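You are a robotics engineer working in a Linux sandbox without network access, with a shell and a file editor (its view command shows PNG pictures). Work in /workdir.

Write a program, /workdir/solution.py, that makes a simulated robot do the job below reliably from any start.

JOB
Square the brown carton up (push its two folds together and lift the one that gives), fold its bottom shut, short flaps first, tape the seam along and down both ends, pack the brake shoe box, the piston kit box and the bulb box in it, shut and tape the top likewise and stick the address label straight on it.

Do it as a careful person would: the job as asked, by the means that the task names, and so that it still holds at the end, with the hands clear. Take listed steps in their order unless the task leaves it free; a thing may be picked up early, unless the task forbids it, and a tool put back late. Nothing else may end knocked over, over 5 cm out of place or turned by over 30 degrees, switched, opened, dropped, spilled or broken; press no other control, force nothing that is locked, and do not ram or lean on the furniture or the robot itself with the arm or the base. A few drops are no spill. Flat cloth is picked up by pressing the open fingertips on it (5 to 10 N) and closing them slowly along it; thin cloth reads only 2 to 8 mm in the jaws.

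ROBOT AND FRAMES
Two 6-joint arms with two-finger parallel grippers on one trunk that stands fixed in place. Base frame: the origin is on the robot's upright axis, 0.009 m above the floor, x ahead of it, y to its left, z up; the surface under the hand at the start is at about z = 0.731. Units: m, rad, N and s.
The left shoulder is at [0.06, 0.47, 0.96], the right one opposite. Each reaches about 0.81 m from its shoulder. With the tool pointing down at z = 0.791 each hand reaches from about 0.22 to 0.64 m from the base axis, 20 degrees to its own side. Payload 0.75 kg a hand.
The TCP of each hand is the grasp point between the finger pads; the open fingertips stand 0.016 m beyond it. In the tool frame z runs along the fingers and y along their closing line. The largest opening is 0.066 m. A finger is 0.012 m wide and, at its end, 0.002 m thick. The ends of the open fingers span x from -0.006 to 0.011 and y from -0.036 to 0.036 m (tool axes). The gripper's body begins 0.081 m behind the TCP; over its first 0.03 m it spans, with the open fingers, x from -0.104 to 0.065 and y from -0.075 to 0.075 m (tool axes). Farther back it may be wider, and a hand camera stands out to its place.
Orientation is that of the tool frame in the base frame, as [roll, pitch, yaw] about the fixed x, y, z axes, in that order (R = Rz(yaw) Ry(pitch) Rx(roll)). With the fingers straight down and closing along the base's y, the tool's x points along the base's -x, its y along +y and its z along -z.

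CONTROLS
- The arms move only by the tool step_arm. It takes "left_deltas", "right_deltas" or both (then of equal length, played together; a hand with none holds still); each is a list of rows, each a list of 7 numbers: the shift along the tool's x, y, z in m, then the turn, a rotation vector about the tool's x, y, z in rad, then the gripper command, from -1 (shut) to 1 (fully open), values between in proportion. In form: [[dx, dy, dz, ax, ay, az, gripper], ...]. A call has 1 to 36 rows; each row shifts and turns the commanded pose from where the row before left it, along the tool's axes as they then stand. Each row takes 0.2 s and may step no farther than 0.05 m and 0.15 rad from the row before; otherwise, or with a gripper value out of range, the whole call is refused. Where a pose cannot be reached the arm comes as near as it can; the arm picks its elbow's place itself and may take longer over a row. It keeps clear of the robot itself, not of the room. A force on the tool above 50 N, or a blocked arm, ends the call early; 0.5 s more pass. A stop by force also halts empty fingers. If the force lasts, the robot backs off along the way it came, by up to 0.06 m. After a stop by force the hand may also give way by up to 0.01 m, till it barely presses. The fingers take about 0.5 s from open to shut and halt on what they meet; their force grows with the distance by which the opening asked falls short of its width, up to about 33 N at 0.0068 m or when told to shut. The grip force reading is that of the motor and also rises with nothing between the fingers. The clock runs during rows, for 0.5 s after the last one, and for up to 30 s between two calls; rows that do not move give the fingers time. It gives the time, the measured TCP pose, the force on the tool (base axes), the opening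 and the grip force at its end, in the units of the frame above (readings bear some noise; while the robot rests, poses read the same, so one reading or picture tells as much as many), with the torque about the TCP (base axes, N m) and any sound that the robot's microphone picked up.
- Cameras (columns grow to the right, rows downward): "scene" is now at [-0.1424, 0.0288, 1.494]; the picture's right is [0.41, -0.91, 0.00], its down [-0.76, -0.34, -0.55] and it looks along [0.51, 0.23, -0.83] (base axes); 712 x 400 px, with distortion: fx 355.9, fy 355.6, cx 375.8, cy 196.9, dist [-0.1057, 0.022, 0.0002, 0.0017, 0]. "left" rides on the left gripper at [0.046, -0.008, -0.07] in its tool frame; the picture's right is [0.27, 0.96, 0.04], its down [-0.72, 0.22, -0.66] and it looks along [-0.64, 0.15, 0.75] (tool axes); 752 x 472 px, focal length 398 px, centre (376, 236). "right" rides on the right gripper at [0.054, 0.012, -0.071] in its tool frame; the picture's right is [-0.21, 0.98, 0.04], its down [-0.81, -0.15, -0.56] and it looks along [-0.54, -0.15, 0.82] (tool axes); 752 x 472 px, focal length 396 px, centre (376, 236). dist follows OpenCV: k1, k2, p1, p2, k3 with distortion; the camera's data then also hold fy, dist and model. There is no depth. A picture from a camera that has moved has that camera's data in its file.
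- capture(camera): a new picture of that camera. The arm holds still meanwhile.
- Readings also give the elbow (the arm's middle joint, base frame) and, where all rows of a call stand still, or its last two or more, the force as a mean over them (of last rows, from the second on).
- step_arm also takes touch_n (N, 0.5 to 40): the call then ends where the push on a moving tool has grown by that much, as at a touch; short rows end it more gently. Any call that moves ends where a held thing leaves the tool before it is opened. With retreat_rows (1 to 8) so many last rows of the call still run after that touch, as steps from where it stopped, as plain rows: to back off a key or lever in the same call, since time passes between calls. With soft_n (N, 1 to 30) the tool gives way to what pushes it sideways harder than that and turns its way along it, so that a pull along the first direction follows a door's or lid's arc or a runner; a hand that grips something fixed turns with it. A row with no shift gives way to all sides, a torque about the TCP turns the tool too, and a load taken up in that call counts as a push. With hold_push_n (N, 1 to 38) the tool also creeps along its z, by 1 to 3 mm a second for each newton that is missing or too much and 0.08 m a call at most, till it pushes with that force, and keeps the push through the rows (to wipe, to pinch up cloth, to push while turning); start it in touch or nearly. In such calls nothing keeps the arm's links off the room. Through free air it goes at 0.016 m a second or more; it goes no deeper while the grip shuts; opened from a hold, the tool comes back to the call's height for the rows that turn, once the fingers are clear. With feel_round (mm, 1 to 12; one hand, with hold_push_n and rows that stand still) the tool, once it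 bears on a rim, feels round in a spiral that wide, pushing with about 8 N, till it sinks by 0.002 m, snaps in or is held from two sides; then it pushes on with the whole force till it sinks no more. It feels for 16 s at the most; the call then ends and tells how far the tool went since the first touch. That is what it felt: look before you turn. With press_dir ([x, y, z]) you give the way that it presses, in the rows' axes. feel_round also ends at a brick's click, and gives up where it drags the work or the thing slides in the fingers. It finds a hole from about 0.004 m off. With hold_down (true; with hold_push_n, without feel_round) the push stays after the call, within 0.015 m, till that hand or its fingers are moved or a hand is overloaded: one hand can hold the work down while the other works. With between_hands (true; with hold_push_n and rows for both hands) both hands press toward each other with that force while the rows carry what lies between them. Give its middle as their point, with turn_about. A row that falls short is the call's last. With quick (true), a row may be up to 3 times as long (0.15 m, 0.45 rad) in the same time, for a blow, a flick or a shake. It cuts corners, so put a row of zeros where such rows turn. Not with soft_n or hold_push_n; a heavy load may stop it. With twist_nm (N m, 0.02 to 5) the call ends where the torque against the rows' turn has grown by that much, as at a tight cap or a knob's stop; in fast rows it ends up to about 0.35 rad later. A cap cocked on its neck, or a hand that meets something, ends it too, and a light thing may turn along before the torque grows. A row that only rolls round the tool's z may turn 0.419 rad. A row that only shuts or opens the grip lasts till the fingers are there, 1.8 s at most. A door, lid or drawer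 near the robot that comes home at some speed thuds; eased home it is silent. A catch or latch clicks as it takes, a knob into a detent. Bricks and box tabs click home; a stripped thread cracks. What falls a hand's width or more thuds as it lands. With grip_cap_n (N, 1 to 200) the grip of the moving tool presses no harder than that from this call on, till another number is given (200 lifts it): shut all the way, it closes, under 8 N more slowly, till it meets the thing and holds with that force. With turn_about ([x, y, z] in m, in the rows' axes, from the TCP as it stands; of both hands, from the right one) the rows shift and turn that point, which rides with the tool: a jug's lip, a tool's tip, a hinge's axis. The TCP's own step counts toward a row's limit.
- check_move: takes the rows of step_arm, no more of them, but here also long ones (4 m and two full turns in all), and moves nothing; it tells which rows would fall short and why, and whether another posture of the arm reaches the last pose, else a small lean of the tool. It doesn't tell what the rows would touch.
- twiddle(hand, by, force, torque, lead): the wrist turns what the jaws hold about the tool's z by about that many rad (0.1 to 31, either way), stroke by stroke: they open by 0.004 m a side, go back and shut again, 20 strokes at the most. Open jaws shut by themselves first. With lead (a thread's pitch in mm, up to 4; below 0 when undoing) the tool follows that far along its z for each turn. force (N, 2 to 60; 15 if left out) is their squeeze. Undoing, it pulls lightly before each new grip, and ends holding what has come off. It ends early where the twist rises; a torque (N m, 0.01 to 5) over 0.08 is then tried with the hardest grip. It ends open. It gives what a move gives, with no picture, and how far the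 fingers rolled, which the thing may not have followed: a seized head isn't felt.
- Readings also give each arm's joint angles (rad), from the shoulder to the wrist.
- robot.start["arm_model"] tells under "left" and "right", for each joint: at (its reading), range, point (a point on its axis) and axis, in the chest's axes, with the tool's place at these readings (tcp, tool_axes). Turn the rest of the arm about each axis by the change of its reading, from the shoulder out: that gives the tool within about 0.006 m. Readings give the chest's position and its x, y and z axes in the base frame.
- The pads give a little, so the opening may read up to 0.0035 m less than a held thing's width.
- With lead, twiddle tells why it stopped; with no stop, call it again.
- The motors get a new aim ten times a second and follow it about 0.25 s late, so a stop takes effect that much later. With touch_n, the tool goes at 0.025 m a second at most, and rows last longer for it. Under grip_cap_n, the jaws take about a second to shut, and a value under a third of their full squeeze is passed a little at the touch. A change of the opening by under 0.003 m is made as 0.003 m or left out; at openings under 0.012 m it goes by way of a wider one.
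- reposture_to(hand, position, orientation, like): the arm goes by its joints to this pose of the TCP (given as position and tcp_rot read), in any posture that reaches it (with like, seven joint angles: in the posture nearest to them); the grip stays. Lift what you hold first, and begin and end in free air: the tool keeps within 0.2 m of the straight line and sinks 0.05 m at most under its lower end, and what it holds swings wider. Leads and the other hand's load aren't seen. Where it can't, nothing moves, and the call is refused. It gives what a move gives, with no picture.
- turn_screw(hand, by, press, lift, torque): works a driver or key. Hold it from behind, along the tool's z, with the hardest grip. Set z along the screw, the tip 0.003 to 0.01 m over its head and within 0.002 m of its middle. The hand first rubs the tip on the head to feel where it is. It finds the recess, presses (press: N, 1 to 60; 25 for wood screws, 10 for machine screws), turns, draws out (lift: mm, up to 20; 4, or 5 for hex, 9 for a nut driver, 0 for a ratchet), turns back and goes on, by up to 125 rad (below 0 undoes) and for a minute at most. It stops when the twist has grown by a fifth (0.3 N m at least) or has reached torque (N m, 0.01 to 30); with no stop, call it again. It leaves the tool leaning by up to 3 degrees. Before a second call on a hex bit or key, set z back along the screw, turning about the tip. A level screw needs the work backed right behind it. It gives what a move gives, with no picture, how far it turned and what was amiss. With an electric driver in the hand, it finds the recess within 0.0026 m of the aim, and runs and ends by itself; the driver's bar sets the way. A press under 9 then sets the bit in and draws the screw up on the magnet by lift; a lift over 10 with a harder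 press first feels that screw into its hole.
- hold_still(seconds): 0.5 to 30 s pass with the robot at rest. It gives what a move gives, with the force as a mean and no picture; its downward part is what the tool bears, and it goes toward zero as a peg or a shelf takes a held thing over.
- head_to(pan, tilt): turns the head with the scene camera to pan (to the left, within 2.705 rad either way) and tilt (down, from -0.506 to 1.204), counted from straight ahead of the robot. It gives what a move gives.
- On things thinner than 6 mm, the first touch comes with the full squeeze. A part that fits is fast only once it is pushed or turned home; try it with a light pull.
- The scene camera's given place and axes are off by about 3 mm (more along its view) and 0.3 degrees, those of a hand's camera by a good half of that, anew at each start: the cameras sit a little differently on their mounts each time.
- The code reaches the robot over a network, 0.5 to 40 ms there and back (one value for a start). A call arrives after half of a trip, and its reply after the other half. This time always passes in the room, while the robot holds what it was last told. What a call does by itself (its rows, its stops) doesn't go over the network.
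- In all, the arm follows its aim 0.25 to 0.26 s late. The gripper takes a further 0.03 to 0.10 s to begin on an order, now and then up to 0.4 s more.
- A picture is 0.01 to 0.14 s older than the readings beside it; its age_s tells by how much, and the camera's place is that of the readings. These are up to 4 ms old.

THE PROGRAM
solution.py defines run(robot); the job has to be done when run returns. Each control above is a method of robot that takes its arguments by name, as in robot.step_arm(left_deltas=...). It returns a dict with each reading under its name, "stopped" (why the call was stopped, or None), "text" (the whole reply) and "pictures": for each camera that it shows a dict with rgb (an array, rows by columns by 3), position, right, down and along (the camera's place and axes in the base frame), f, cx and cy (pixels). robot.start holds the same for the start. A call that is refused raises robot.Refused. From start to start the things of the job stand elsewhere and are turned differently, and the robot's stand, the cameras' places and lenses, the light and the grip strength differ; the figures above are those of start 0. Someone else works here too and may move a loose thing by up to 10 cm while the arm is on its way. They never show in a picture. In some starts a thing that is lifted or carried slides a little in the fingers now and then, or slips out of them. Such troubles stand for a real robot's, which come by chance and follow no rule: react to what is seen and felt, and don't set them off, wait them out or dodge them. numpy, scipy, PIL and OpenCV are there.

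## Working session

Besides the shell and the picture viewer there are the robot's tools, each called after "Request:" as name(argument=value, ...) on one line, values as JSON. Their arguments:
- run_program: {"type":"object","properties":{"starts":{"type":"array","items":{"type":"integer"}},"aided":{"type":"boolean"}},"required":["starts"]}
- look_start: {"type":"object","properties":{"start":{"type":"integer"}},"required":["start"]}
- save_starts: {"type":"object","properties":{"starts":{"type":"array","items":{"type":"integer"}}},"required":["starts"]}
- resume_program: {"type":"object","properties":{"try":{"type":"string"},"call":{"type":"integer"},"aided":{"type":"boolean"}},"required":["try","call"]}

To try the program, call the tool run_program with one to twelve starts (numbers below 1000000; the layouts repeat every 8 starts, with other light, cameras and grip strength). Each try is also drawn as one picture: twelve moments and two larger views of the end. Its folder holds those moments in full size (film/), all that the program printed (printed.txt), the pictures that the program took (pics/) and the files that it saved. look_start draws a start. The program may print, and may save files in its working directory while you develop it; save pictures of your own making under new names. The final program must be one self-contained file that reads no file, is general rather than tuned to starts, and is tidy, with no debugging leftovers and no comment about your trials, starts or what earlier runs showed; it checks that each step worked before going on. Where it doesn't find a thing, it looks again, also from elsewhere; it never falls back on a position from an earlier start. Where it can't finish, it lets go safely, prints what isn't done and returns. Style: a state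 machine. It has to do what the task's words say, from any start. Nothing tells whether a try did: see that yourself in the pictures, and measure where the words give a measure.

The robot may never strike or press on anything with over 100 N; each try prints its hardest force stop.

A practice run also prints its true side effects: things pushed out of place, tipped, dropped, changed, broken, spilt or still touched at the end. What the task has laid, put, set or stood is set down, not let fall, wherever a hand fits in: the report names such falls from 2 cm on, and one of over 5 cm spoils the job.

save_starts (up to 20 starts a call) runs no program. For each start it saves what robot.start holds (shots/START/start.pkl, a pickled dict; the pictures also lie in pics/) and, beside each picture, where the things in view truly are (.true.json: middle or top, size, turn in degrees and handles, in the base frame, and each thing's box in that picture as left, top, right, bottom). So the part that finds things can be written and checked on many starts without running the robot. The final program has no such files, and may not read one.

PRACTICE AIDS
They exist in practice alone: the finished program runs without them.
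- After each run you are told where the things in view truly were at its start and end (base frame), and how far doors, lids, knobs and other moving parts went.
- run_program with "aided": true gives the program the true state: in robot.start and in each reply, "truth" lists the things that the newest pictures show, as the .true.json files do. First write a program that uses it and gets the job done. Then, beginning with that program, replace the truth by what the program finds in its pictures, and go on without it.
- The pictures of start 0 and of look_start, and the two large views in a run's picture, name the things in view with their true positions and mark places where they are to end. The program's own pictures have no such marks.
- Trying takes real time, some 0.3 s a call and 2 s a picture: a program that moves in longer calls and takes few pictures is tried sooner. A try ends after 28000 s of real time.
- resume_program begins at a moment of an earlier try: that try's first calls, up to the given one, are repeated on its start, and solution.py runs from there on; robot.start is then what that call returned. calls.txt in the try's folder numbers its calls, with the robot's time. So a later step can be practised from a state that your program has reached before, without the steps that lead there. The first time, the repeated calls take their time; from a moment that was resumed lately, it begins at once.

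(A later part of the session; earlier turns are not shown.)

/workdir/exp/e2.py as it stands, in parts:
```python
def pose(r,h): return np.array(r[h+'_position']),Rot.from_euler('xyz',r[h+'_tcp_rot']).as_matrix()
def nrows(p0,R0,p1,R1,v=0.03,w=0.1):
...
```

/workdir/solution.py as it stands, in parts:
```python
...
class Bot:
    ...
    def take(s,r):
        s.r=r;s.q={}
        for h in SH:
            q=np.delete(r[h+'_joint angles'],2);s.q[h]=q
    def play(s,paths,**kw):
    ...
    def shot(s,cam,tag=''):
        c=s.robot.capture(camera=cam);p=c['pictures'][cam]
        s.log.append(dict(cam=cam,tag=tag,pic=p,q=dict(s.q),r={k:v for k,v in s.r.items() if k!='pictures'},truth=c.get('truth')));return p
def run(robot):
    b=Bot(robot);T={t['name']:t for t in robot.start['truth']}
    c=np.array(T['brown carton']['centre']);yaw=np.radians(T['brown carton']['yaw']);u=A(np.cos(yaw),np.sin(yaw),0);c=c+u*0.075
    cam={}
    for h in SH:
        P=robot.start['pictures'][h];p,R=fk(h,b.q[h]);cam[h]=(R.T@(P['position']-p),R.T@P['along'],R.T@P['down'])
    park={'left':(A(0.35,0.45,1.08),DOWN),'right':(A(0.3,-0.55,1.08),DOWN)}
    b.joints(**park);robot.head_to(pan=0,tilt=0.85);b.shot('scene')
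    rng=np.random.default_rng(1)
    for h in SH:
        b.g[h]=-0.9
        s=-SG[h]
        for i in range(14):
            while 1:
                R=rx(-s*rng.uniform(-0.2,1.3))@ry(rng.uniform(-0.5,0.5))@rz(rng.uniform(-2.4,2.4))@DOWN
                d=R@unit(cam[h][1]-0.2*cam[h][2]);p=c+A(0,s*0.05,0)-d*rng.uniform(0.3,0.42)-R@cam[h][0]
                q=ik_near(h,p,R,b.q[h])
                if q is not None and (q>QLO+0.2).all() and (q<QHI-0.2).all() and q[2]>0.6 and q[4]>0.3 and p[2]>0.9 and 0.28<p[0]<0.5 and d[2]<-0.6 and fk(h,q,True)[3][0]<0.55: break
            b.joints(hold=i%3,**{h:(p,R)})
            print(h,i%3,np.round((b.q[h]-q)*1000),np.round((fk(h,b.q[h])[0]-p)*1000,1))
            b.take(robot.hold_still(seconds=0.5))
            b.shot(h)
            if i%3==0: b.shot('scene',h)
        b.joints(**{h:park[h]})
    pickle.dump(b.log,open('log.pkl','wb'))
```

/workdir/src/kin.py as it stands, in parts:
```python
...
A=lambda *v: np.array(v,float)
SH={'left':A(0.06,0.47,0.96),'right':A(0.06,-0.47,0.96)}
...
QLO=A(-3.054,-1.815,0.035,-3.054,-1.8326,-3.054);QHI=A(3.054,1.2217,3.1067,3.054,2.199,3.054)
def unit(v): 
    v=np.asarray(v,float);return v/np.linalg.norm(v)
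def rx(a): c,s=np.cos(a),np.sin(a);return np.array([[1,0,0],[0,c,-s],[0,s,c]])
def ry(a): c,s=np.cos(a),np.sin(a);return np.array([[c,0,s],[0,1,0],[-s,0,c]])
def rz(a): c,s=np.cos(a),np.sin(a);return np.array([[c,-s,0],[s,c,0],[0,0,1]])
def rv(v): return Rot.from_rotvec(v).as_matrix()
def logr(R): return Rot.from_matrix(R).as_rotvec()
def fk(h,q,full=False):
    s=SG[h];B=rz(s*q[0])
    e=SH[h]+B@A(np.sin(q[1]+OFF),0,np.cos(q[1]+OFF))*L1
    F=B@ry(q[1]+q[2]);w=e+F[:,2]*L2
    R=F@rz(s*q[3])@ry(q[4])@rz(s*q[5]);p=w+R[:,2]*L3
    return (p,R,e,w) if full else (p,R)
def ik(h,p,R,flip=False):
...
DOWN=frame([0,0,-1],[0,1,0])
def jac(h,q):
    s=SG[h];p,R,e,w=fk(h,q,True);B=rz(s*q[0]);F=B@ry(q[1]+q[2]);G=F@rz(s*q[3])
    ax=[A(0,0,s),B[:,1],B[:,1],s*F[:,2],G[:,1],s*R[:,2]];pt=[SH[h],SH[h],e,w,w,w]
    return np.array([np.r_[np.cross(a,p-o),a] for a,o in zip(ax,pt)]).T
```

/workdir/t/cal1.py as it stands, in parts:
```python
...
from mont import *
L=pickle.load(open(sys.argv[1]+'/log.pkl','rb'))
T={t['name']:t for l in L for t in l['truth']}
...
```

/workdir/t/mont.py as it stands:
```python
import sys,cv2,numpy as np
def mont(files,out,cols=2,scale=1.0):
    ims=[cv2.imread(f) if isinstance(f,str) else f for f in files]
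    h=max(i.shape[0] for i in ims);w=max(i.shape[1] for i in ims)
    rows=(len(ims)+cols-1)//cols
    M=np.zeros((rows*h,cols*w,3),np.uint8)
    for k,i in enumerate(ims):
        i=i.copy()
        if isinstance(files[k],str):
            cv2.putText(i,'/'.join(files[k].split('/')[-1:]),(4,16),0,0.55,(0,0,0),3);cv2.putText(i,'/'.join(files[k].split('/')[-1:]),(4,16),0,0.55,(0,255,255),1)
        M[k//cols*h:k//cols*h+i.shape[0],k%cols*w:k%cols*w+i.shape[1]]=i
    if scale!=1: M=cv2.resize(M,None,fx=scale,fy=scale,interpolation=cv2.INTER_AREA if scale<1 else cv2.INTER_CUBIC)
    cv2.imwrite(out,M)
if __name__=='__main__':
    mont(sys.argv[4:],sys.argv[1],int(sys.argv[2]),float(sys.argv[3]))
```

```bash
cd /workdir; python3 t/cal1.py runs/004_start3 >/dev/null; cat > t/cal2.py <<'E'
exec(open('src/kin.py').read());exec(open('src/vis0.py').read())
import sys
def grav(h,q):
    p,R,e,w=fk(h,q,True);J=jac(h,q);ax=J[3:].T;pt=[SH[h],SH[h],e,w,w,w]
    ms=[(0.8,(SH[h]+e*2)/3,2),(0.75,(e+w)/2,3),(0.7,w+R[:,2]*0.085-R[:,0]*0.012,6)]
    return np.array([sum(ax[j]@np.cross(c-pt[j],A(0,0,-9.8*m)) for m,c,n in ms if j<n) for j in range(6)])
D=[]
for k,run in enumerate(sys.argv[1:]):
    res=pickle.load(open(run+'/cal.pkl','rb'))
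    for m,h in enumerate(SH):
        prev=ik(h,A(0.35,0.45,1.08) if h=='left' else A(0.3,-0.55,1.08),DOWN)
        for hh,q,x,W in res:
            if hh==h: D.append((k*2+m,h,q,np.clip((q-prev)/0.01,-1,1),x,np.linalg.cholesky(W).T,grav(h,q)));prev=q
n=max(d[0] for d in D)+1
for mode in ('o','od','og','odg','odgs','ods'):
    def f(z):
        o=z[:6*n].reshape(n,6);b=z[6*n:].reshape(3,6)
        return np.r_[np.concatenate([S@(jac(h,q)@(o[k]+b[0]*dr*('d' in mode)+b[1]*g*('g' in mode)+b[2]*np.tanh(g/0.03)*(np.arange(6)>2)*('s' in mode))-x) for k,h,q,dr,x,S,g in D]),z*2]
    r=least_squares(f,np.zeros(6*n+18),loss='soft_l1',f_scale=5)
    print(mode,r.cost,np.degrees(r.x[6*n:]).round(2))
print(np.degrees(r.x[:6*n]).reshape(n,6).round(2))
E
python3 t/cal2.py runs/004_start0 runs/004_start3
```

```text
o 5439.648057043871 [0. 0. 0. 0. 0. 0. 0. 0. 0. 0. 0. 0. 0. 0. 0. 0. 0. 0.]
od 5166.061534720912 [-0.02 -0.03 -0.07 -0.01  0.01 -0.04  0.    0.    0.    0.    0.    0.    0.    0.    0.    0.    0.    0.  ]
og 4332.737666131189 [-0.   -0.    0.   -0.    0.   -0.    0.    0.08 -0.13  0.5  -0.4  -0.94  0.    0.    0.    0.    0.    0.  ]
odg 4095.865236838045 [ 0.   -0.09 -0.04  0.05 -0.   -0.01 -0.    0.11 -0.17  0.63 -0.42 -1.4   0.    0.    0.    0.    0.    0.  ]
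odgs 4047.0420753872004 [ 0.   -0.1  -0.05  0.04 -0.01 -0.    0.    0.11 -0.19  0.33 -0.47  4.56  0.    0.    0.    0.09  0.02 -0.3 ]
ods 4614.1524062957815 [-0.01 -0.05 -0.07  0.03 -0.   -0.03 -0.   -0.   -0.    0.    0.   -0.   -0.   -0.   -0.    0.15 -0.07 -0.17]
[[ 0.32 -0.   -0.45 -0.54  1.11 -2.83]
 [-1.31 -0.41  0.27  3.11  0.27 -1.52]
 [ 0.56 -0.14  0.57 -0.97 -1.76 -2.38]
 [ 0.9  -0.33  0.94 -0.86 -3.14  3.08]]
```

```bash
cd /workdir; cat > src/mot0.py <<'E'
DEAD=A(0.0035,0.014,0.009,0.004,0.005,0.004)
DEVOFF={0:[[0.32,0,-0.45,-0.54,1.11,-2.83],[-1.31,-0.1,-0.1,3.11,0.6,-1.52]],3:[[0.56,-0.14,0.57,-0.97,-1.76,-2.38],[0.9,-0.33,0.94,-0.86,-3.14,3.08]]}
Z=A(0,0,1)
def log(*a):
    with open('log.txt','a') as f: print(*a,file=f)
def ik_near(h,p,R,q0):
    best=None
    for f in (False,True):
        q=ik(h,p,R,f)
        if q is None: raise ValueError(f'out of reach {h} {p}')
        c=np.abs(q-q0).sum()+20*(np.maximum(QLO-q,0)+np.maximum(q-QHI,0)).sum()
        if best is None or c<best[0]: best=(c,q)
    return best[1]
def interp(a,b,t): return a[0]+(b[0]-a[0])*t,a[1]@rv(logr(a[1].T@b[1])*t)
class Bot:
    def __init__(s,robot,off):
        s.off={h:np.radians(o) for h,o in zip(SH,off)}
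        s.robot=robot;s.take(robot.start);s.lead={h:np.zeros(6) for h in SH};s.g={h:1.0 if s.r[h+'_gripper_width']>0.06 else -1.0 for h in SH};s.log=[];s.ncall=0
        s.aim={h:s.q[h].copy() for h in SH};s.T={}
    def take(s,r):
        s.r=r;s.q={h:np.delete(r[h+'_joint angles'],2)+s.off[h] for h in SH}
    def pose(s,h): return fk(h,s.q[h])
    def play(s,paths,free=True,grips=None,**kw):
        rows={}
        for h,Q in paths.items():
            lead=s.lead[h];prev=s.aim[h];P=fk(h,prev+lead-s.off[h]);out=[]
            for i,q in enumerate(Q):
                d=q-prev;prev=q
                lead=np.clip(lead+d*DEAD/0.001,-DEAD,DEAD)
                N=fk(h,q+lead-s.off[h])
                if grips and h in grips: s.g[h]=grips[h][i]
                out.append([*map(float,P[1].T@(N[0]-P[0])),*map(float,logr(P[1].T@N[1])),float(s.g[h])]);P=N
            rows[h]=out;s.lead[h]=lead;s.aim[h]=q
        n=len(out)
        for i in range(0,n,36):
            s.take(s.robot.step_arm(**{h+'_deltas':rows[h][i:i+36] for h in rows},**kw));s.ncall+=1
            if s.r['stopped']: log('STOP',s.r['stopped']);break
        ex=[l for l in s.r['text'].split('\n') if not any(k in l for k in('time_s','_position','tcp_rot','_force','mean force','torque:','gripper_w','joint angles','elbow:','chest','head pan','joints allow'))]
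        if ex: log('   note',ex)
        for h in rows:
            if free or s.r['stopped']: s.aim[h]=s.q[h].copy()
    def joints(s,hold=1,v=0.03,**t):
        qs={h:ik_near(h,*t[h],s.aim[h]) if len(t[h])==2 else t[h] for h in t}
        n=max(max(np.linalg.norm(fk(h,qs[h])[0]-fk(h,s.aim[h])[0])/v,np.abs(qs[h]-s.aim[h]).max()/0.08,np.linalg.norm(logr(fk(h,qs[h])[1].T@fk(h,s.aim[h])[1]))/0.09) for h in t)
        n=int(np.ceil(n))+1;T=list(np.arange(1,n)/(n-0.7))+[1]*(1+hold)
        s.play({h:[s.aim[h]+(qs[h]-s.aim[h])*x for x in T] for h in t})
    def path(s,free=True,grips=None,kw={},**t):
        Q={}
        for h,P in t.items():
            q=s.aim[h];Q[h]=[]
            for p,R in P: q=ik_near(h,p,R,q);Q[h].append(q)
        s.play(Q,free,grips,**kw)
    def line(s,v=0.02,w=0.08,hold=1,free=True,kw={},**t):
        a={h:fk(h,s.aim[h]) for h in t}
        n=int(np.ceil(max(max(np.linalg.norm(t[h][0]-a[h][0])/v,np.linalg.norm(logr(t[h][1].T@a[h][1]))/w,1) for h in t)))
        s.path(free,kw=kw,**{h:[interp(a[h],t[h],min(1,i/n)) for i in range(1,n+1+hold)] for h in t})
    def fine(s,tol=0.0012,**t):
        for i in range(4):
            t={h:P for h,P in t.items() if np.linalg.norm(s.pose(h)[0]-P[0])>tol}
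            if not t: break
            s.line(**t)
    def grip(s,n=4,kw={},**g):
        s.g.update(g);s.play({h:[s.aim[h]]*n for h in g},False,**kw)
    def head(s,pan,tilt): s.take(s.robot.head_to(pan=pan,tilt=tilt));s.ncall+=1
    def state(s,tag=''):
        log(s.ncall,tag,*[f"{h[0]} {s.pose(h)[0]} err {((s.pose(h)[0]-fk(h,s.aim[h])[0])*1000).round(0)} F {s.r[h+'_force']} w {s.r[h+'_gripper_width']}" for h in SH])
    def shot(s,cam,tag=''):
        c=s.robot.capture(camera=cam);p=c['pictures'][cam];s.ncall+=1
        s.log.append(dict(cam=cam,tag=tag,pic=p,q=dict(s.q),r={k:v for k,v in s.r.items() if k!='pictures'},truth=c.get('truth'),n=s.ncall))
        s.seen={t['name'].replace('brown carton ',''):t for t in c.get('truth') or []};s.T.update(s.seen)
        return p
    def snap(s,tag='',cam='scene'):
        s.shot(cam,tag);s.state(tag);T=s.seen
        log('      ',*[f"{''.join(w[:2] for w in n.split())}={t['now']:.0f}" for n,t in T.items() if 'now' in t],*[(n[:8],T[n]['centre'],T[n]['yaw'],T[n]['tilt']) for n in('brown carton','red tape gun') if n in T])
    def save(s): pickle.dump(s.log,open('log.pkl','wb'))
PARK={'left':(A(0.35,0.45,1.08),DOWN),'right':(A(0.3,-0.55,1.08),DOWN)}
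def run(robot):
    import traceback
    b=Bot(robot,DEVOFF[START])
    try: main(b)
    except Exception: print(traceback.format_exc()[-600:])
    b.save()
E
cat > t/v.py <<'E'
# view shots of the newest (or given) run: v.py [run] sel crop scale cols
import sys,glob,pickle,os,cv2,numpy as np,argparse
sys.path.insert(0,'/workdir/t')
from mont import mont
ap=argparse.ArgumentParser();ap.add_argument('-r');ap.add_argument('-i');ap.add_argument('-c');ap.add_argument('-s',type=float,default=1);ap.add_argument('-n',type=int,default=3);ap.add_argument('-l',action='store_true');ap.add_argument('-cam')
a=ap.parse_args()
run=sorted(glob.glob('/workdir/runs/*'+(a.r or '')+'*'),key=os.path.getmtime)[-1]
if a.l and os.path.exists(run+'/log.txt'): print(open(run+'/log.txt').read())
L=list(enumerate(pickle.load(open(run+'/log.pkl','rb'))))
if a.cam: L=[l for l in L if l[1]['cam'] in a.cam]
if a.i: L=eval(f'L[{a.i}]') if ':' in a.i else [L[int(i)] for i in a.i.split(',')]
ims=[];size=None
for k,l in L:
    im=l['pic']['rgb'];im=(cv2.imdecode(im,1) if im.ndim==1 else im)[...,::-1].copy()
    if a.c:
        x,y,w,h=map(int,a.c.split(','))
        if l['cam']=='scene': im=im[y:y+h,x:x+w]
        size=(int(w*a.s),int(h*a.s))
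    s=a.s if size is None else min(size[0]/im.shape[1],size[1]/im.shape[0])
    im=cv2.resize(im,None,fx=s,fy=s,interpolation=cv2.INTER_CUBIC if s>1 else cv2.INTER_AREA)
    for c,t in(((0,0,0),3),((0,255,255),1)): cv2.putText(im,f"{k} c{l.get('n')} {l['tag']}",(3,14),0,0.45,c,t)
    ims.append(im)
mont(ims,'/workdir/t/a.png',a.n)
E
cat > mk <<'E'
#!/bin/bash
cd /workdir; cat src/kin.py src/vis0.py src/mot0.py "$@" > solution.py; python3 -m py_compile solution.py
E
chmod +x mk
cat > exp/e4.py <<'E'
START=3
def main(b):
    b.joints(**PARK);b.head(-0.1,0.9);b.shot('scene');T=b.T
    cam={}
    for h in SH:
        P=b.robot.start['pictures'][h];p,R=fk(h,np.delete(b.robot.start[h+'_joint angles'],2));cam[h]=(R.T@(P['position']-p),R.T@P['along'],R.T@P['down'])
    def look(h,c,R,dist,k=0.3):
        d=R@unit(cam[h][1]-k*cam[h][2]);p=c-d*dist-R@cam[h][0];log(p)
        b.joints(**{h:(p,R)});b.shot(h)
    g=T['red tape gun'];c=A(*g['centre']);log(g)
    tip=c+A(0.13,0,0)
    b.joints(right=(A(0.45,-0.35,0.95),DOWN))
    look('right',c,ry(0.3)@DOWN,0.3)
    look('right',tip,ry(0.2)@DOWN,0.18)
    look('right',tip,rz(1.3)@ry(-0.3)@DOWN,0.19)
    look('right',tip,rz(-1.5)@ry(-0.3)@DOWN,0.19)
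    look('right',c-A(0.08,0,0),rz(-1.5)@ry(-0.5)@DOWN,0.25)
    look('right',c,rz(1.4)@ry(-0.6)@DOWN,0.3)
    c=A(*T['address label']['centre'])
    look('left',c,DOWN,0.2)
    look('left',c,rz(-1.5)@ry(-0.7)@DOWN,0.25)
    b.joints(left=(A(0.35,0.08,0.95),DOWN),right=(A(0.35,-0.2,1.0),rz(1.57)@ry(-1.0)@DOWN))
    look('right',A(0.35,0.08,1.01),rz(1.57)@ry(-1.15)@DOWN,0.27)
    b.joints(left=(A(0.35,0.08,0.95),rz(-1.57)@DOWN));b.shot('right')
    b.grip(left=-1);b.shot('right')
    b.joints(left=(A(0.35,0.08,0.95),rz(1.57)@DOWN));b.shot('right')
E
./mk exp/e4.py
```

```text
(no output)
```

Request:
run_program(starts=[3], aided=true)

```text
start 3: the program ran to its end; ended at 6 s after 3 calls; force stops 0; side effects: none; picture: runs/005_start3/film.png
truly, at the start (base frame, m): brown carton middle [0.428, 0.043, 0.735], turned -87.0 degrees; brake shoe box middle [0.302, 0.265, 0.755], turned -77.0 degrees; brown carton inside top [0.383, 0.041, 0.811], turned -87.0 degrees; piston kit box middle [0.388, 0.317, 0.757], turned -77.0 degrees; bulb box middle [0.465, 0.276, 0.753], turned -92.0 degrees; address label middle [0.573, 0.283, 0.808], turned -82.0 degrees; label feeder middle [0.598, 0.287, 0.77], turned -82.0 degrees; brown carton left bottom flap middle [0.341, 0.074, 0.741], turned to 0.0 degrees (shut 90.0, open 0.0); brown carton front bottom flap middle [0.339, 0.038, 0.735], turned to 0.0 degrees (shut 90.0, open 0.0); brown carton back bottom flap middle [0.348, -0.111, 0.744], turned to 0.0 degrees (shut 90.0, open 0.0); brown carton left wall middle [0.426, 0.078, 0.741], turned to 2.0 degrees (shut 90.0, open 0.0); brown carton back wall middle [0.436, -0.106, 0.744], turned to 178.0 degrees (shut 90.0, open 0.0); brown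 carton left top flap middle [0.511, 0.083, 0.741], turned to 0.0 degrees (shut 90.0, open 0.0); brown carton front top flap middle [0.517, 0.048, 0.735], turned to 0.0 degrees (shut 90.0, open 0.0); brown carton back top flap middle [0.525, -0.101, 0.744], turned to 0.0 degrees (shut 90.0, open 0.0)
truly, at the end (base frame, m): brown carton middle [0.428, 0.043, 0.735], turned -87.0 degrees; brake shoe box middle [0.302, 0.265, 0.755], turned -77.0 degrees; brown carton inside top [0.383, 0.041, 0.811], turned -87.0 degrees; piston kit box middle [0.388, 0.317, 0.757], turned -77.0 degrees; bulb box middle [0.465, 0.276, 0.753], turned -92.0 degrees; address label middle [0.573, 0.283, 0.808], turned -82.0 degrees; folded pink t-shirt middle [0.388, -0.679, 0.762], turned -89.0 degrees; folded pink t-shirt middle [0.384, -0.688, 0.742], turned -92.0 degrees; label feeder middle [0.598, 0.287, 0.77], turned -82.0 degrees
truly, parts that move: brown carton left bottom flap turns from 90 (shut) to 0 (open) degrees: 0 at the start, 0 to 0 on the way, 0 at the end; brown carton front bottom flap turns from 90 (shut) to 0 (open) degrees: 0 at the start, 0 to 0 on the way, 0 at the end; brown carton back bottom flap turns from 90 (shut) to 0 (open) degrees: 0 at the start, 0 to 0 on the way, 0 at the end; brown carton left wall turns from 90 (shut) to 0 (open) degrees: 2 at the start, 2 to 2 on the way, 2 at the end; brown carton back wall turns from 90 (shut) to 0 (open) degrees: 178 at the start, 178 to 178 on the way, 178 at the end; brown carton left top flap turns from 90 (shut) to 0 (open) degrees: 0 at the start, 0 to 0 on the way, 0 at the end; brown carton front top flap turns from 90 (shut) to 0 (open) degrees: 0 at the start, 0 to 0 on the way, 0 at the end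; brown carton back top flap turns from 90 (shut) to 0 (open) degrees: 0 at the start, 0 to 0 on the way, 0 at the end
Traceback (most recent call last):
  File "solution.py", line 185, in run
    try: main(b)
         ~~~~^^^
  File "solution.py", line 197, in main
    g=T['red tape gun'];c=A(*g['centre']);log(g)
      ~^^^^^^^^^^^^^^^^
KeyError: 'red tape gun'
```

```bash
cd /workdir; python3 t/v.py -l -i 0:6 -n 2
```

```text
(no output)
```

View /workdir/t/a.png

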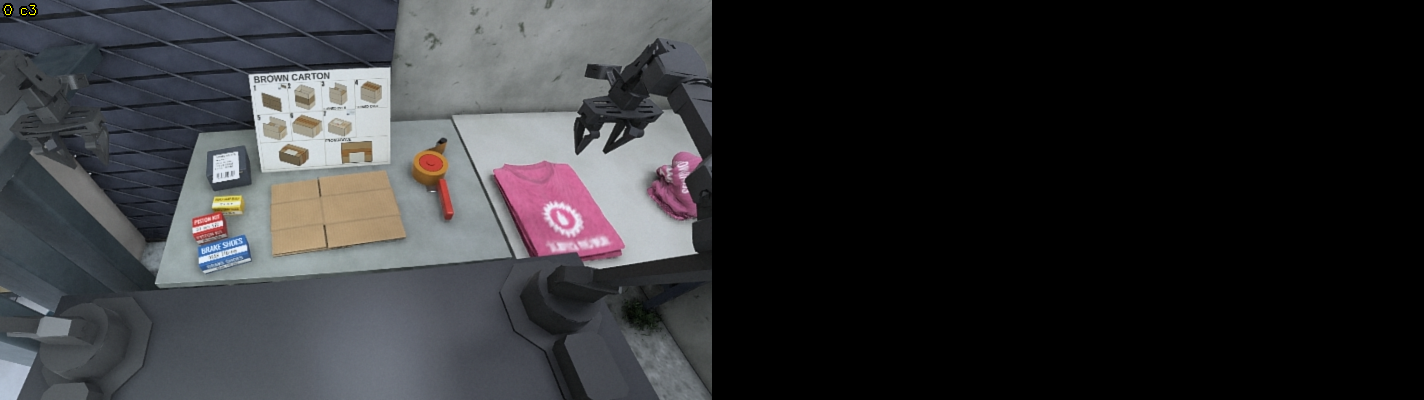

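```bash
cd /workdir; sed -i "s/g=T\['red tape gun'\];c=A(\*g\['centre'\]);log(g)/c=A(0.512,-0.348,0.762)/" exp/e4.py; ./mk exp/e4.py
```

```text
(no output)
```

Request:
run_program(starts=[3], aided=true)

```text
start 3: the program ran to its end; ended at 12 s after 6 calls; force stops 0; side effects: none; picture: runs/006_start3/film.png
truly, at the start (base frame, m): brown carton middle [0.428, 0.043, 0.735], turned -87.0 degrees; brake shoe box middle [0.302, 0.265, 0.755], turned -77.0 degrees; brown carton inside top [0.383, 0.041, 0.811], turned -87.0 degrees; piston kit box middle [0.388, 0.317, 0.757], turned -77.0 degrees; bulb box middle [0.465, 0.276, 0.753], turned -92.0 degrees; address label middle [0.573, 0.283, 0.808], turned -82.0 degrees; label feeder middle [0.598, 0.287, 0.77], turned -82.0 degrees; brown carton left bottom flap middle [0.341, 0.074, 0.741], turned to 0.0 degrees (shut 90.0, open 0.0); brown carton front bottom flap middle [0.339, 0.038, 0.735], turned to 0.0 degrees (shut 90.0, open 0.0); brown carton back bottom flap middle [0.348, -0.111, 0.744], turned to 0.0 degrees (shut 90.0, open 0.0); brown carton left wall middle [0.426, 0.078, 0.741], turned to 2.0 degrees (shut 90.0, open 0.0); brown carton back wall middle [0.436, -0.106, 0.744], turned to 178.0 degrees (shut 90.0, open 0.0); brown carton left top flap middle [0.511, 0.083, 0.741], turned to 0.0 degrees (shut 90.0, open 0.0); brown carton front top flap middle [0.517, 0.048, 0.735], turned to 0.0 degrees (shut 90.0, open 0.0); brown carton back top flap middle [0.525, -0.101, 0.744], turned to 0.0 degrees (shut 90.0, open 0.0)
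truly, at the end (base frame, m): brown carton middle [0.428, 0.043, 0.735], turned -87.0 degrees; brake shoe box middle [0.302, 0.265, 0.755], turned -77.0 degrees; brown carton inside top [0.383, 0.041, 0.811], turned -87.0 degrees; piston kit box middle [0.388, 0.317, 0.757], turned -77.0 degrees; bulb box middle [0.465, 0.276, 0.753], turned -92.0 degrees; address label middle [0.573, 0.283, 0.808], turned -82.0 degrees; red tape gun middle [0.512, -0.348, 0.762], turned -6.0 degrees; brown carton right top flap middle [0.523, -0.136, 0.737], turned to -0.0 degrees (shut 90.0, open 0.0); brown carton right wall middle [0.438, -0.142, 0.737], turned to 2.0 degrees (shut 90.0, open 0.0); brown carton back top flap middle [0.525, -0.101, 0.744], turned to 0.0 degrees (shut 90.0, open 0.0); brown carton back wall middle [0.436, -0.106, 0.744], turned to 178.0 degrees (shut 90.0, open 0.0); brown carton back bottom flap middle [0.348, -0.111, 0.744], turned to 0.0 degrees (shut 90.0, open 0.0); carton leaflet middle [0.701, -0.019, 0.866], turned -90.0 degrees; folded pink t-shirt middle [0.388, -0.679, 0.762], turned -89.0 degrees; label feeder middle [0.598, 0.287, 0.77], turned -82.0 degrees; folded pink t-shirt middle [0.384, -0.688, 0.742], turned -92.0 degrees
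truly, parts that move: brown carton left bottom flap turns from 90 (shut) to 0 (open) degrees: 0 at the start, 0 to 0 on the way, 0 at the end; brown carton front bottom flap turns from 90 (shut) to 0 (open) degrees: 0 at the start, 0 to 0 on the way, 0 at the end; brown carton back bottom flap turns from 90 (shut) to 0 (open) degrees: 0 at the start, 0 to 0 on the way, 0 at the end; brown carton left wall turns from 90 (shut) to 0 (open) degrees: 2 at the start, 2 to 2 on the way, 2 at the end; brown carton back wall turns from 90 (shut) to 0 (open) degrees: 178 at the start, 178 to 178 on the way, 178 at the end; brown carton left top flap turns from 90 (shut) to 0 (open) degrees: 0 at the start, 0 to 0 on the way, 0 at the end; brown carton front top flap turns from 90 (shut) to 0 (open) degrees: 0 at the start, 0 to 0 on the way, 0 at the end; brown carton back top flap turns from 90 (shut) to 0 (open) degrees: 0 at the start, 0 to 0 on the way, 0 at the end
~~^^^
  File "solution.py", line 201, in main
    look('right',tip,ry(0.2)@DOWN,0.18)
    ~~~~^^^^^^^^^^^^^^^^^^^^^^^^^^^^^^^
  File "solution.py", line 196, in look
    b.joints(**{h:(p,R)});b.shot(h)
    ~~~~~~~~^^^^^^^^^^^^^
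  File "solution.py", line 148, in joints
    qs={h:ik_near(h,*t[h],s.aim[h]) if len(t[h])==2 else t[h] for h in t}
          ~~~~~~~^^^^^^^^^^^^^^^^^^
  File "solution.py", line 115, in ik_near
    if q is None: raise ValueError(f'out of reach {h} {p}')
                  ^^^^^^^^^^^^^^^^^^^^^^^^^^^^^^^^^^^^^^^^^
ValueError: out of reach right [ 0.6507 -0.343   0.8569]
```

```bash
cd /workdir; python3 t/v.py -l -i 1:7 -n 2
```

```text
[ 0.5216 -0.3329  0.9749]
[ 0.6507 -0.343   0.8569]
```

View /workdir/t/a.png

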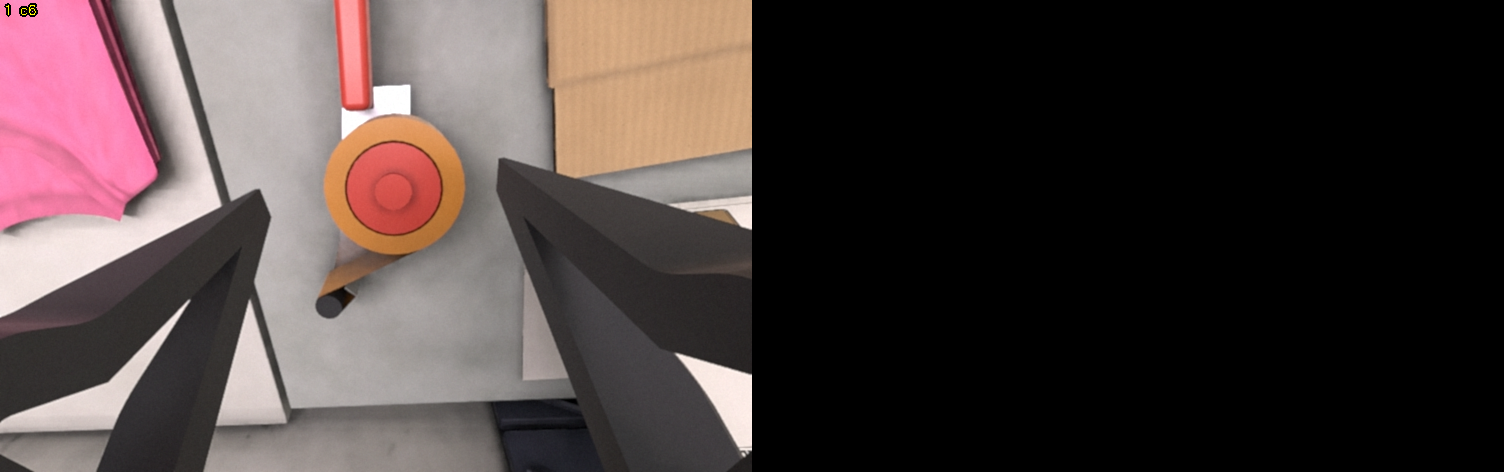

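```bash
cd /workdir; cat > t/dry.py <<'E'
# offline kinematic dry run of solution.py: dry.py START | dry.py run_dir shot_index
import sys,os,json,pickle,glob
ns={};exec(compile(open('/workdir/solution.py').read(),'/workdir/solution.py','exec'),ns);exec(open('/workdir/src/kin.py').read())
class Mock:
    class Refused(Exception): pass
    def __init__(s,a):
        if len(a)==1:
            s.start=pickle.load(open(f'/workdir/shots/{a[0]}/start.pkl','rb'))
            s.truth=[t for f in glob.glob(f'/workdir/shots/{a[0]}/pics/*.true.json') for t in json.load(open(f))['things']]
        else:
            run=sorted(glob.glob('/workdir/runs/'+a[0]+'*'))[-1];l=pickle.load(open(run+'/log.pkl','rb'))[int(a[1])]
            s.start=dict(l['r']);s.truth=l['truth'];s.start['pictures']=pickle.load(open('/workdir/shots/0/start.pkl','rb'))['pictures']
        s.start['truth']=s.truth;s.q={h:np.delete(s.start[h+'_joint angles'],2) for h in SH};s.g={h:s.start[h+'_gripper_width'] for h in SH};s.n=0
    def rep(s):
        r=dict(s.start);s.n+=1;r['stopped']=None
        for h in SH: r[h+'_joint angles']=list(np.insert(s.q[h],2,0));r[h+'_gripper_width']=s.g[h]
        return r
    def step_arm(s,**k):
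        for h in SH:
            p,R=fk(h,s.q[h]);rows=k.get(h+'_deltas',[]);assert len(rows)<=36
            for i,r in enumerate(rows):
                if np.linalg.norm(r[:3])>0.05 or np.linalg.norm(r[3:6])>0.15: print('call',s.n+1,h,'row too long',i,np.round(r,3))
                p=p+R@r[:3];R=R@rv(r[3:6]);q=min((ik(h,p,R,f) for f in(0,1)),key=lambda q:np.abs(q-s.q[h]).sum())
                if (q<QLO).any() or (q>QHI).any() or np.abs(q-s.q[h]).max()>0.35: print('call',s.n+1,h,'limit/jump',i,q)
                s.q[h]=q;s.g[h]=0.033*(r[6]+1)
        return s.rep()
    def __getattr__(s,n): return lambda **k:s.rep()
os.makedirs('/tmp/dry',exist_ok=True);os.chdir('/tmp/dry')
if os.path.exists('log.txt'): os.remove('log.txt')
m=Mock(sys.argv[1:]);ns['run'](m);print('dry done',m.n)
E
cat > exp/e4.py <<'E'
START=0
def main(b):
    b.joints(**PARK);b.head(-0.1,0.9);b.shot('scene');T=b.T
    cam={}
    for h in SH:
        P=b.robot.start['pictures'][h];p,R=fk(h,np.delete(b.robot.start[h+'_joint angles'],2));cam[h]=(R.T@(P['position']-p),R.T@P['along'],R.T@P['down'])
    def look(h,c,R,dist,k=0.3):
        d=R@unit(cam[h][1]-k*cam[h][2]);p=c-d*dist-R@cam[h][0];log(p)
        b.joints(hold=3,**{h:(p,R)});b.shot(h)
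    c=A(0.403,-0.457,0.76)
    tip=A(0.42,-0.6,0.76)
    look('right',c,rz(-1.2)@ry(0.6)@DOWN,0.26,0.1)
    look('right',tip,rz(-1.2)@ry(0.85)@DOWN,0.145)
    look('right',tip,rz(-1.4)@ry(-0.1)@DOWN,0.22)
    look('right',tip,rz(2.6)@ry(-0.1)@DOWN,0.19)
    look('right',tip,rz(1.5)@ry(-0.1)@DOWN,0.2)
    look('right',c,rz(0.4)@ry(-0.3)@DOWN,0.22)
    c=A(*T['address label']['centre'])
    look('left',c,rz(-0.3)@ry(-0.4)@DOWN,0.2)
    look('left',c,rz(-1.4)@ry(-0.5)@rx(-0.2)@DOWN,0.2)
    b.joints(left=(A(0.35,0.08,0.95),DOWN),right=(A(0.35,-0.2,1.0),rz(1.57)@ry(-1.0)@DOWN))
    look('right',A(0.35,0.08,1.01),rz(1.57)@ry(-1.0)@DOWN,0.27,0)
    b.joints(left=(A(0.35,0.08,0.95),rz(-1.57)@DOWN));b.shot('right')
    b.grip(left=-1);b.shot('right')
    b.joints(left=(A(0.35,0.08,0.95),rz(1.57)@DOWN));b.shot('right')
E
./mk exp/e4.py; python3 t/dry.py 0; cat /tmp/dry/log.txt
```

```text
-1.4)@ry(-0.5)@rx(-0.2)@DOWN,0.2)
    ~~~~^^^^^^^^^^^^^^^^^^^^^^^^^^^^^^^^^^^^^^^^^^^^^^
  File "/workdir/solution.py", line 196, in look
    b.joints(hold=3,**{h:(p,R)});b.shot(h)
    ~~~~~~~~^^^^^^^^^^^^^^^^^^^^
  File "/workdir/solution.py", line 148, in joints
    qs={h:ik_near(h,*t[h],s.aim[h]) if len(t[h])==2 else t[h] for h in t}
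          ~~~~~~~^^^^^^^^^^^^^^^^^^
  File "/workdir/solution.py", line 115, in ik_near
    if q is None: raise ValueError(f'out of reach {h} {p}')
                  ^^^^^^^^^^^^^^^^^^^^^^^^^^^^^^^^^^^^^^^^^
ValueError: out of reach left [0.6476 0.2125 0.8856]

dry done 18
[ 0.4373 -0.4799  0.926 ]
[ 0.4435 -0.653   0.7946]
[ 0.4265 -0.5754  0.8961]
[ 0.4262 -0.6123  0.8685]
[ 0.4105 -0.6149  0.8777]
[ 0.3531 -0.4666  0.8887]
[0.571  0.1406 0.8944]
[0.6476 0.2125 0.8856]
```

```bash
cd /workdir; sed -i "s/look('left',c,rz(-1.4)@ry(-0.5)@rx(-0.2)@DOWN,0.2)/look('left',c-A(.03,0,0),rz(-1.1)@ry(-0.7)@DOWN,0.22)/; s/ry(0.85)@DOWN,0.145/ry(0.7)@DOWN,0.17/" exp/e4.py; ./mk exp/e4.py; python3 t/dry.py 0; cat /tmp/dry/log.txt
```

```text
dry done 31
[ 0.4373 -0.4799  0.926 ]
[ 0.4474 -0.6558  0.8257]
[ 0.4265 -0.5754  0.8961]
[ 0.4262 -0.6123  0.8685]
[ 0.4105 -0.6149  0.8777]
[ 0.3531 -0.4666  0.8887]
[0.571  0.1406 0.8944]
[0.5557 0.2266 0.8759]
[ 0.3205 -0.0971  1.0131]
```

Request:
run_program(starts=[0], aided=true)

```text
start 0: the program ran to its end; ended at 76 s after 31 calls; force stops 0; side effects: none; picture: runs/007_start0/film.png
truly, at the start (base frame, m): brown carton middle [0.451, -0.078, 0.733], turned -102.0 degrees; brake shoe box middle [0.369, 0.165, 0.751], turned -101.0 degrees; brown carton inside top [0.407, -0.068, 0.81], turned -102.0 degrees; piston kit box middle [0.481, 0.194, 0.752], turned -119.0 degrees; bulb box middle [0.538, 0.12, 0.749], turned -104.0 degrees; address label middle [0.648, 0.125, 0.806], turned -102.0 degrees; brown carton back bottom flap middle [0.333, -0.205, 0.742], turned to 0.0 degrees (shut 90.0, open 0.0); brown carton back wall middle [0.42, -0.224, 0.742], turned to 178.0 degrees (shut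 90.0, open 0.0); brown carton front bottom flap middle [0.364, -0.059, 0.733], turned to 0.0 degrees (shut 90.0, open 0.0); brown carton left bottom flap middle [0.375, -0.025, 0.74], turned to 0.0 degrees (shut 90.0, open 0.0); brown carton left wall middle [0.459, -0.043, 0.74], turned to 2.0 degrees (shut 90.0, open 0.0); brown carton back top flap middle [0.506, -0.243, 0.742], turned to 0.0 degrees (shut 90.0, open 0.0); brown carton front top flap middle [0.538, -0.096, 0.733], turned to 0.0 degrees (shut 90.0, open 0.0); brown carton left top flap middle [0.542, -0.061, 0.74], turned to 0.0 degrees (shut 90.0, open 0.0); label feeder middle [0.674, 0.12, 0.769], turned -102.0 degrees; red tape gun middle [0.403, -0.457, 0.76], turned -69.0 degrees
truly, at the end (base frame, m): brown carton middle [0.451, -0.078, 0.733], turned -102.0 degrees; brake shoe box middle [0.369, 0.165, 0.751], turned -101.0 degrees; brown carton inside top [0.407, -0.068, 0.81], turned -102.0 degrees; piston kit box middle [0.481, 0.194, 0.752], turned -119.0 degrees; bulb box middle [0.538, 0.12, 0.749], turned -104.0 degrees; address label middle [0.648, 0.125, 0.806], turned -102.0 degrees; brown carton front bottom flap middle [0.364, -0.059, 0.733], turned to 0.0 degrees (shut 90.0, open 0.0); brown carton left bottom flap middle [0.375, -0.025, 0.74], turned to 0.0 degrees (shut 90.0, open 0.0); brown carton back bottom flap middle [0.333, -0.205, 0.742], turned to 0.0 degrees (shut 90.0, open 0.0); brown carton left wall middle [0.459, -0.043, 0.74], turned to 2.0 degrees (shut 90.0, open 0.0); brown carton back wall middle [0.42, -0.224, 0.742], turned to 178.0 degrees (shut 90.0, open 0.0); brown carton left top flap middle [0.542, -0.061, 0.74], turned to 0.0 degrees (shut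 90.0, open 0.0); brown carton front top flap middle [0.538, -0.096, 0.733], turned to 0.0 degrees (shut 90.0, open 0.0); brown carton back top flap middle [0.506, -0.243, 0.742], turned to 0.0 degrees (shut 90.0, open 0.0)
truly, parts that move: brown carton back bottom flap turns from 90 (shut) to 0 (open) degrees: 0 at the start, 0 to 0 on the way, 0 at the end; brown carton back wall turns from 90 (shut) to 0 (open) degrees: 178 at the start, 178 to 178 on the way, 178 at the end; brown carton front bottom flap turns from 90 (shut) to 0 (open) degrees: 0 at the start, 0 to 0 on the way, 0 at the end; brown carton left bottom flap turns from 90 (shut) to 0 (open) degrees: 0 at the start, 0 to 0 on the way, 0 at the end; brown carton left wall turns from 90 (shut) to 0 (open) degrees: 2 at the start, 2 to 2 on the way, 2 at the end; brown carton back top flap turns from 90 (shut) to 0 (open) degrees: 0 at the start, 0 to 0 on the way, 0 at the end; brown carton front top flap turns from 90 (shut) to 0 (open) degrees: 0 at the start, 0 to 0 on the way, 0 at the end; brown carton left top flap turns from 90 (shut) to 0 (open) degrees: 0 at the start, 0 to 0 on the way, 0 at the end
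```

```bash
cd /workdir; python3 t/v.py -i 7: -n 2; cp t/a.png t/b.png; python3 t/v.py -i 1:7 -n 2
```

```text
(no output)
```

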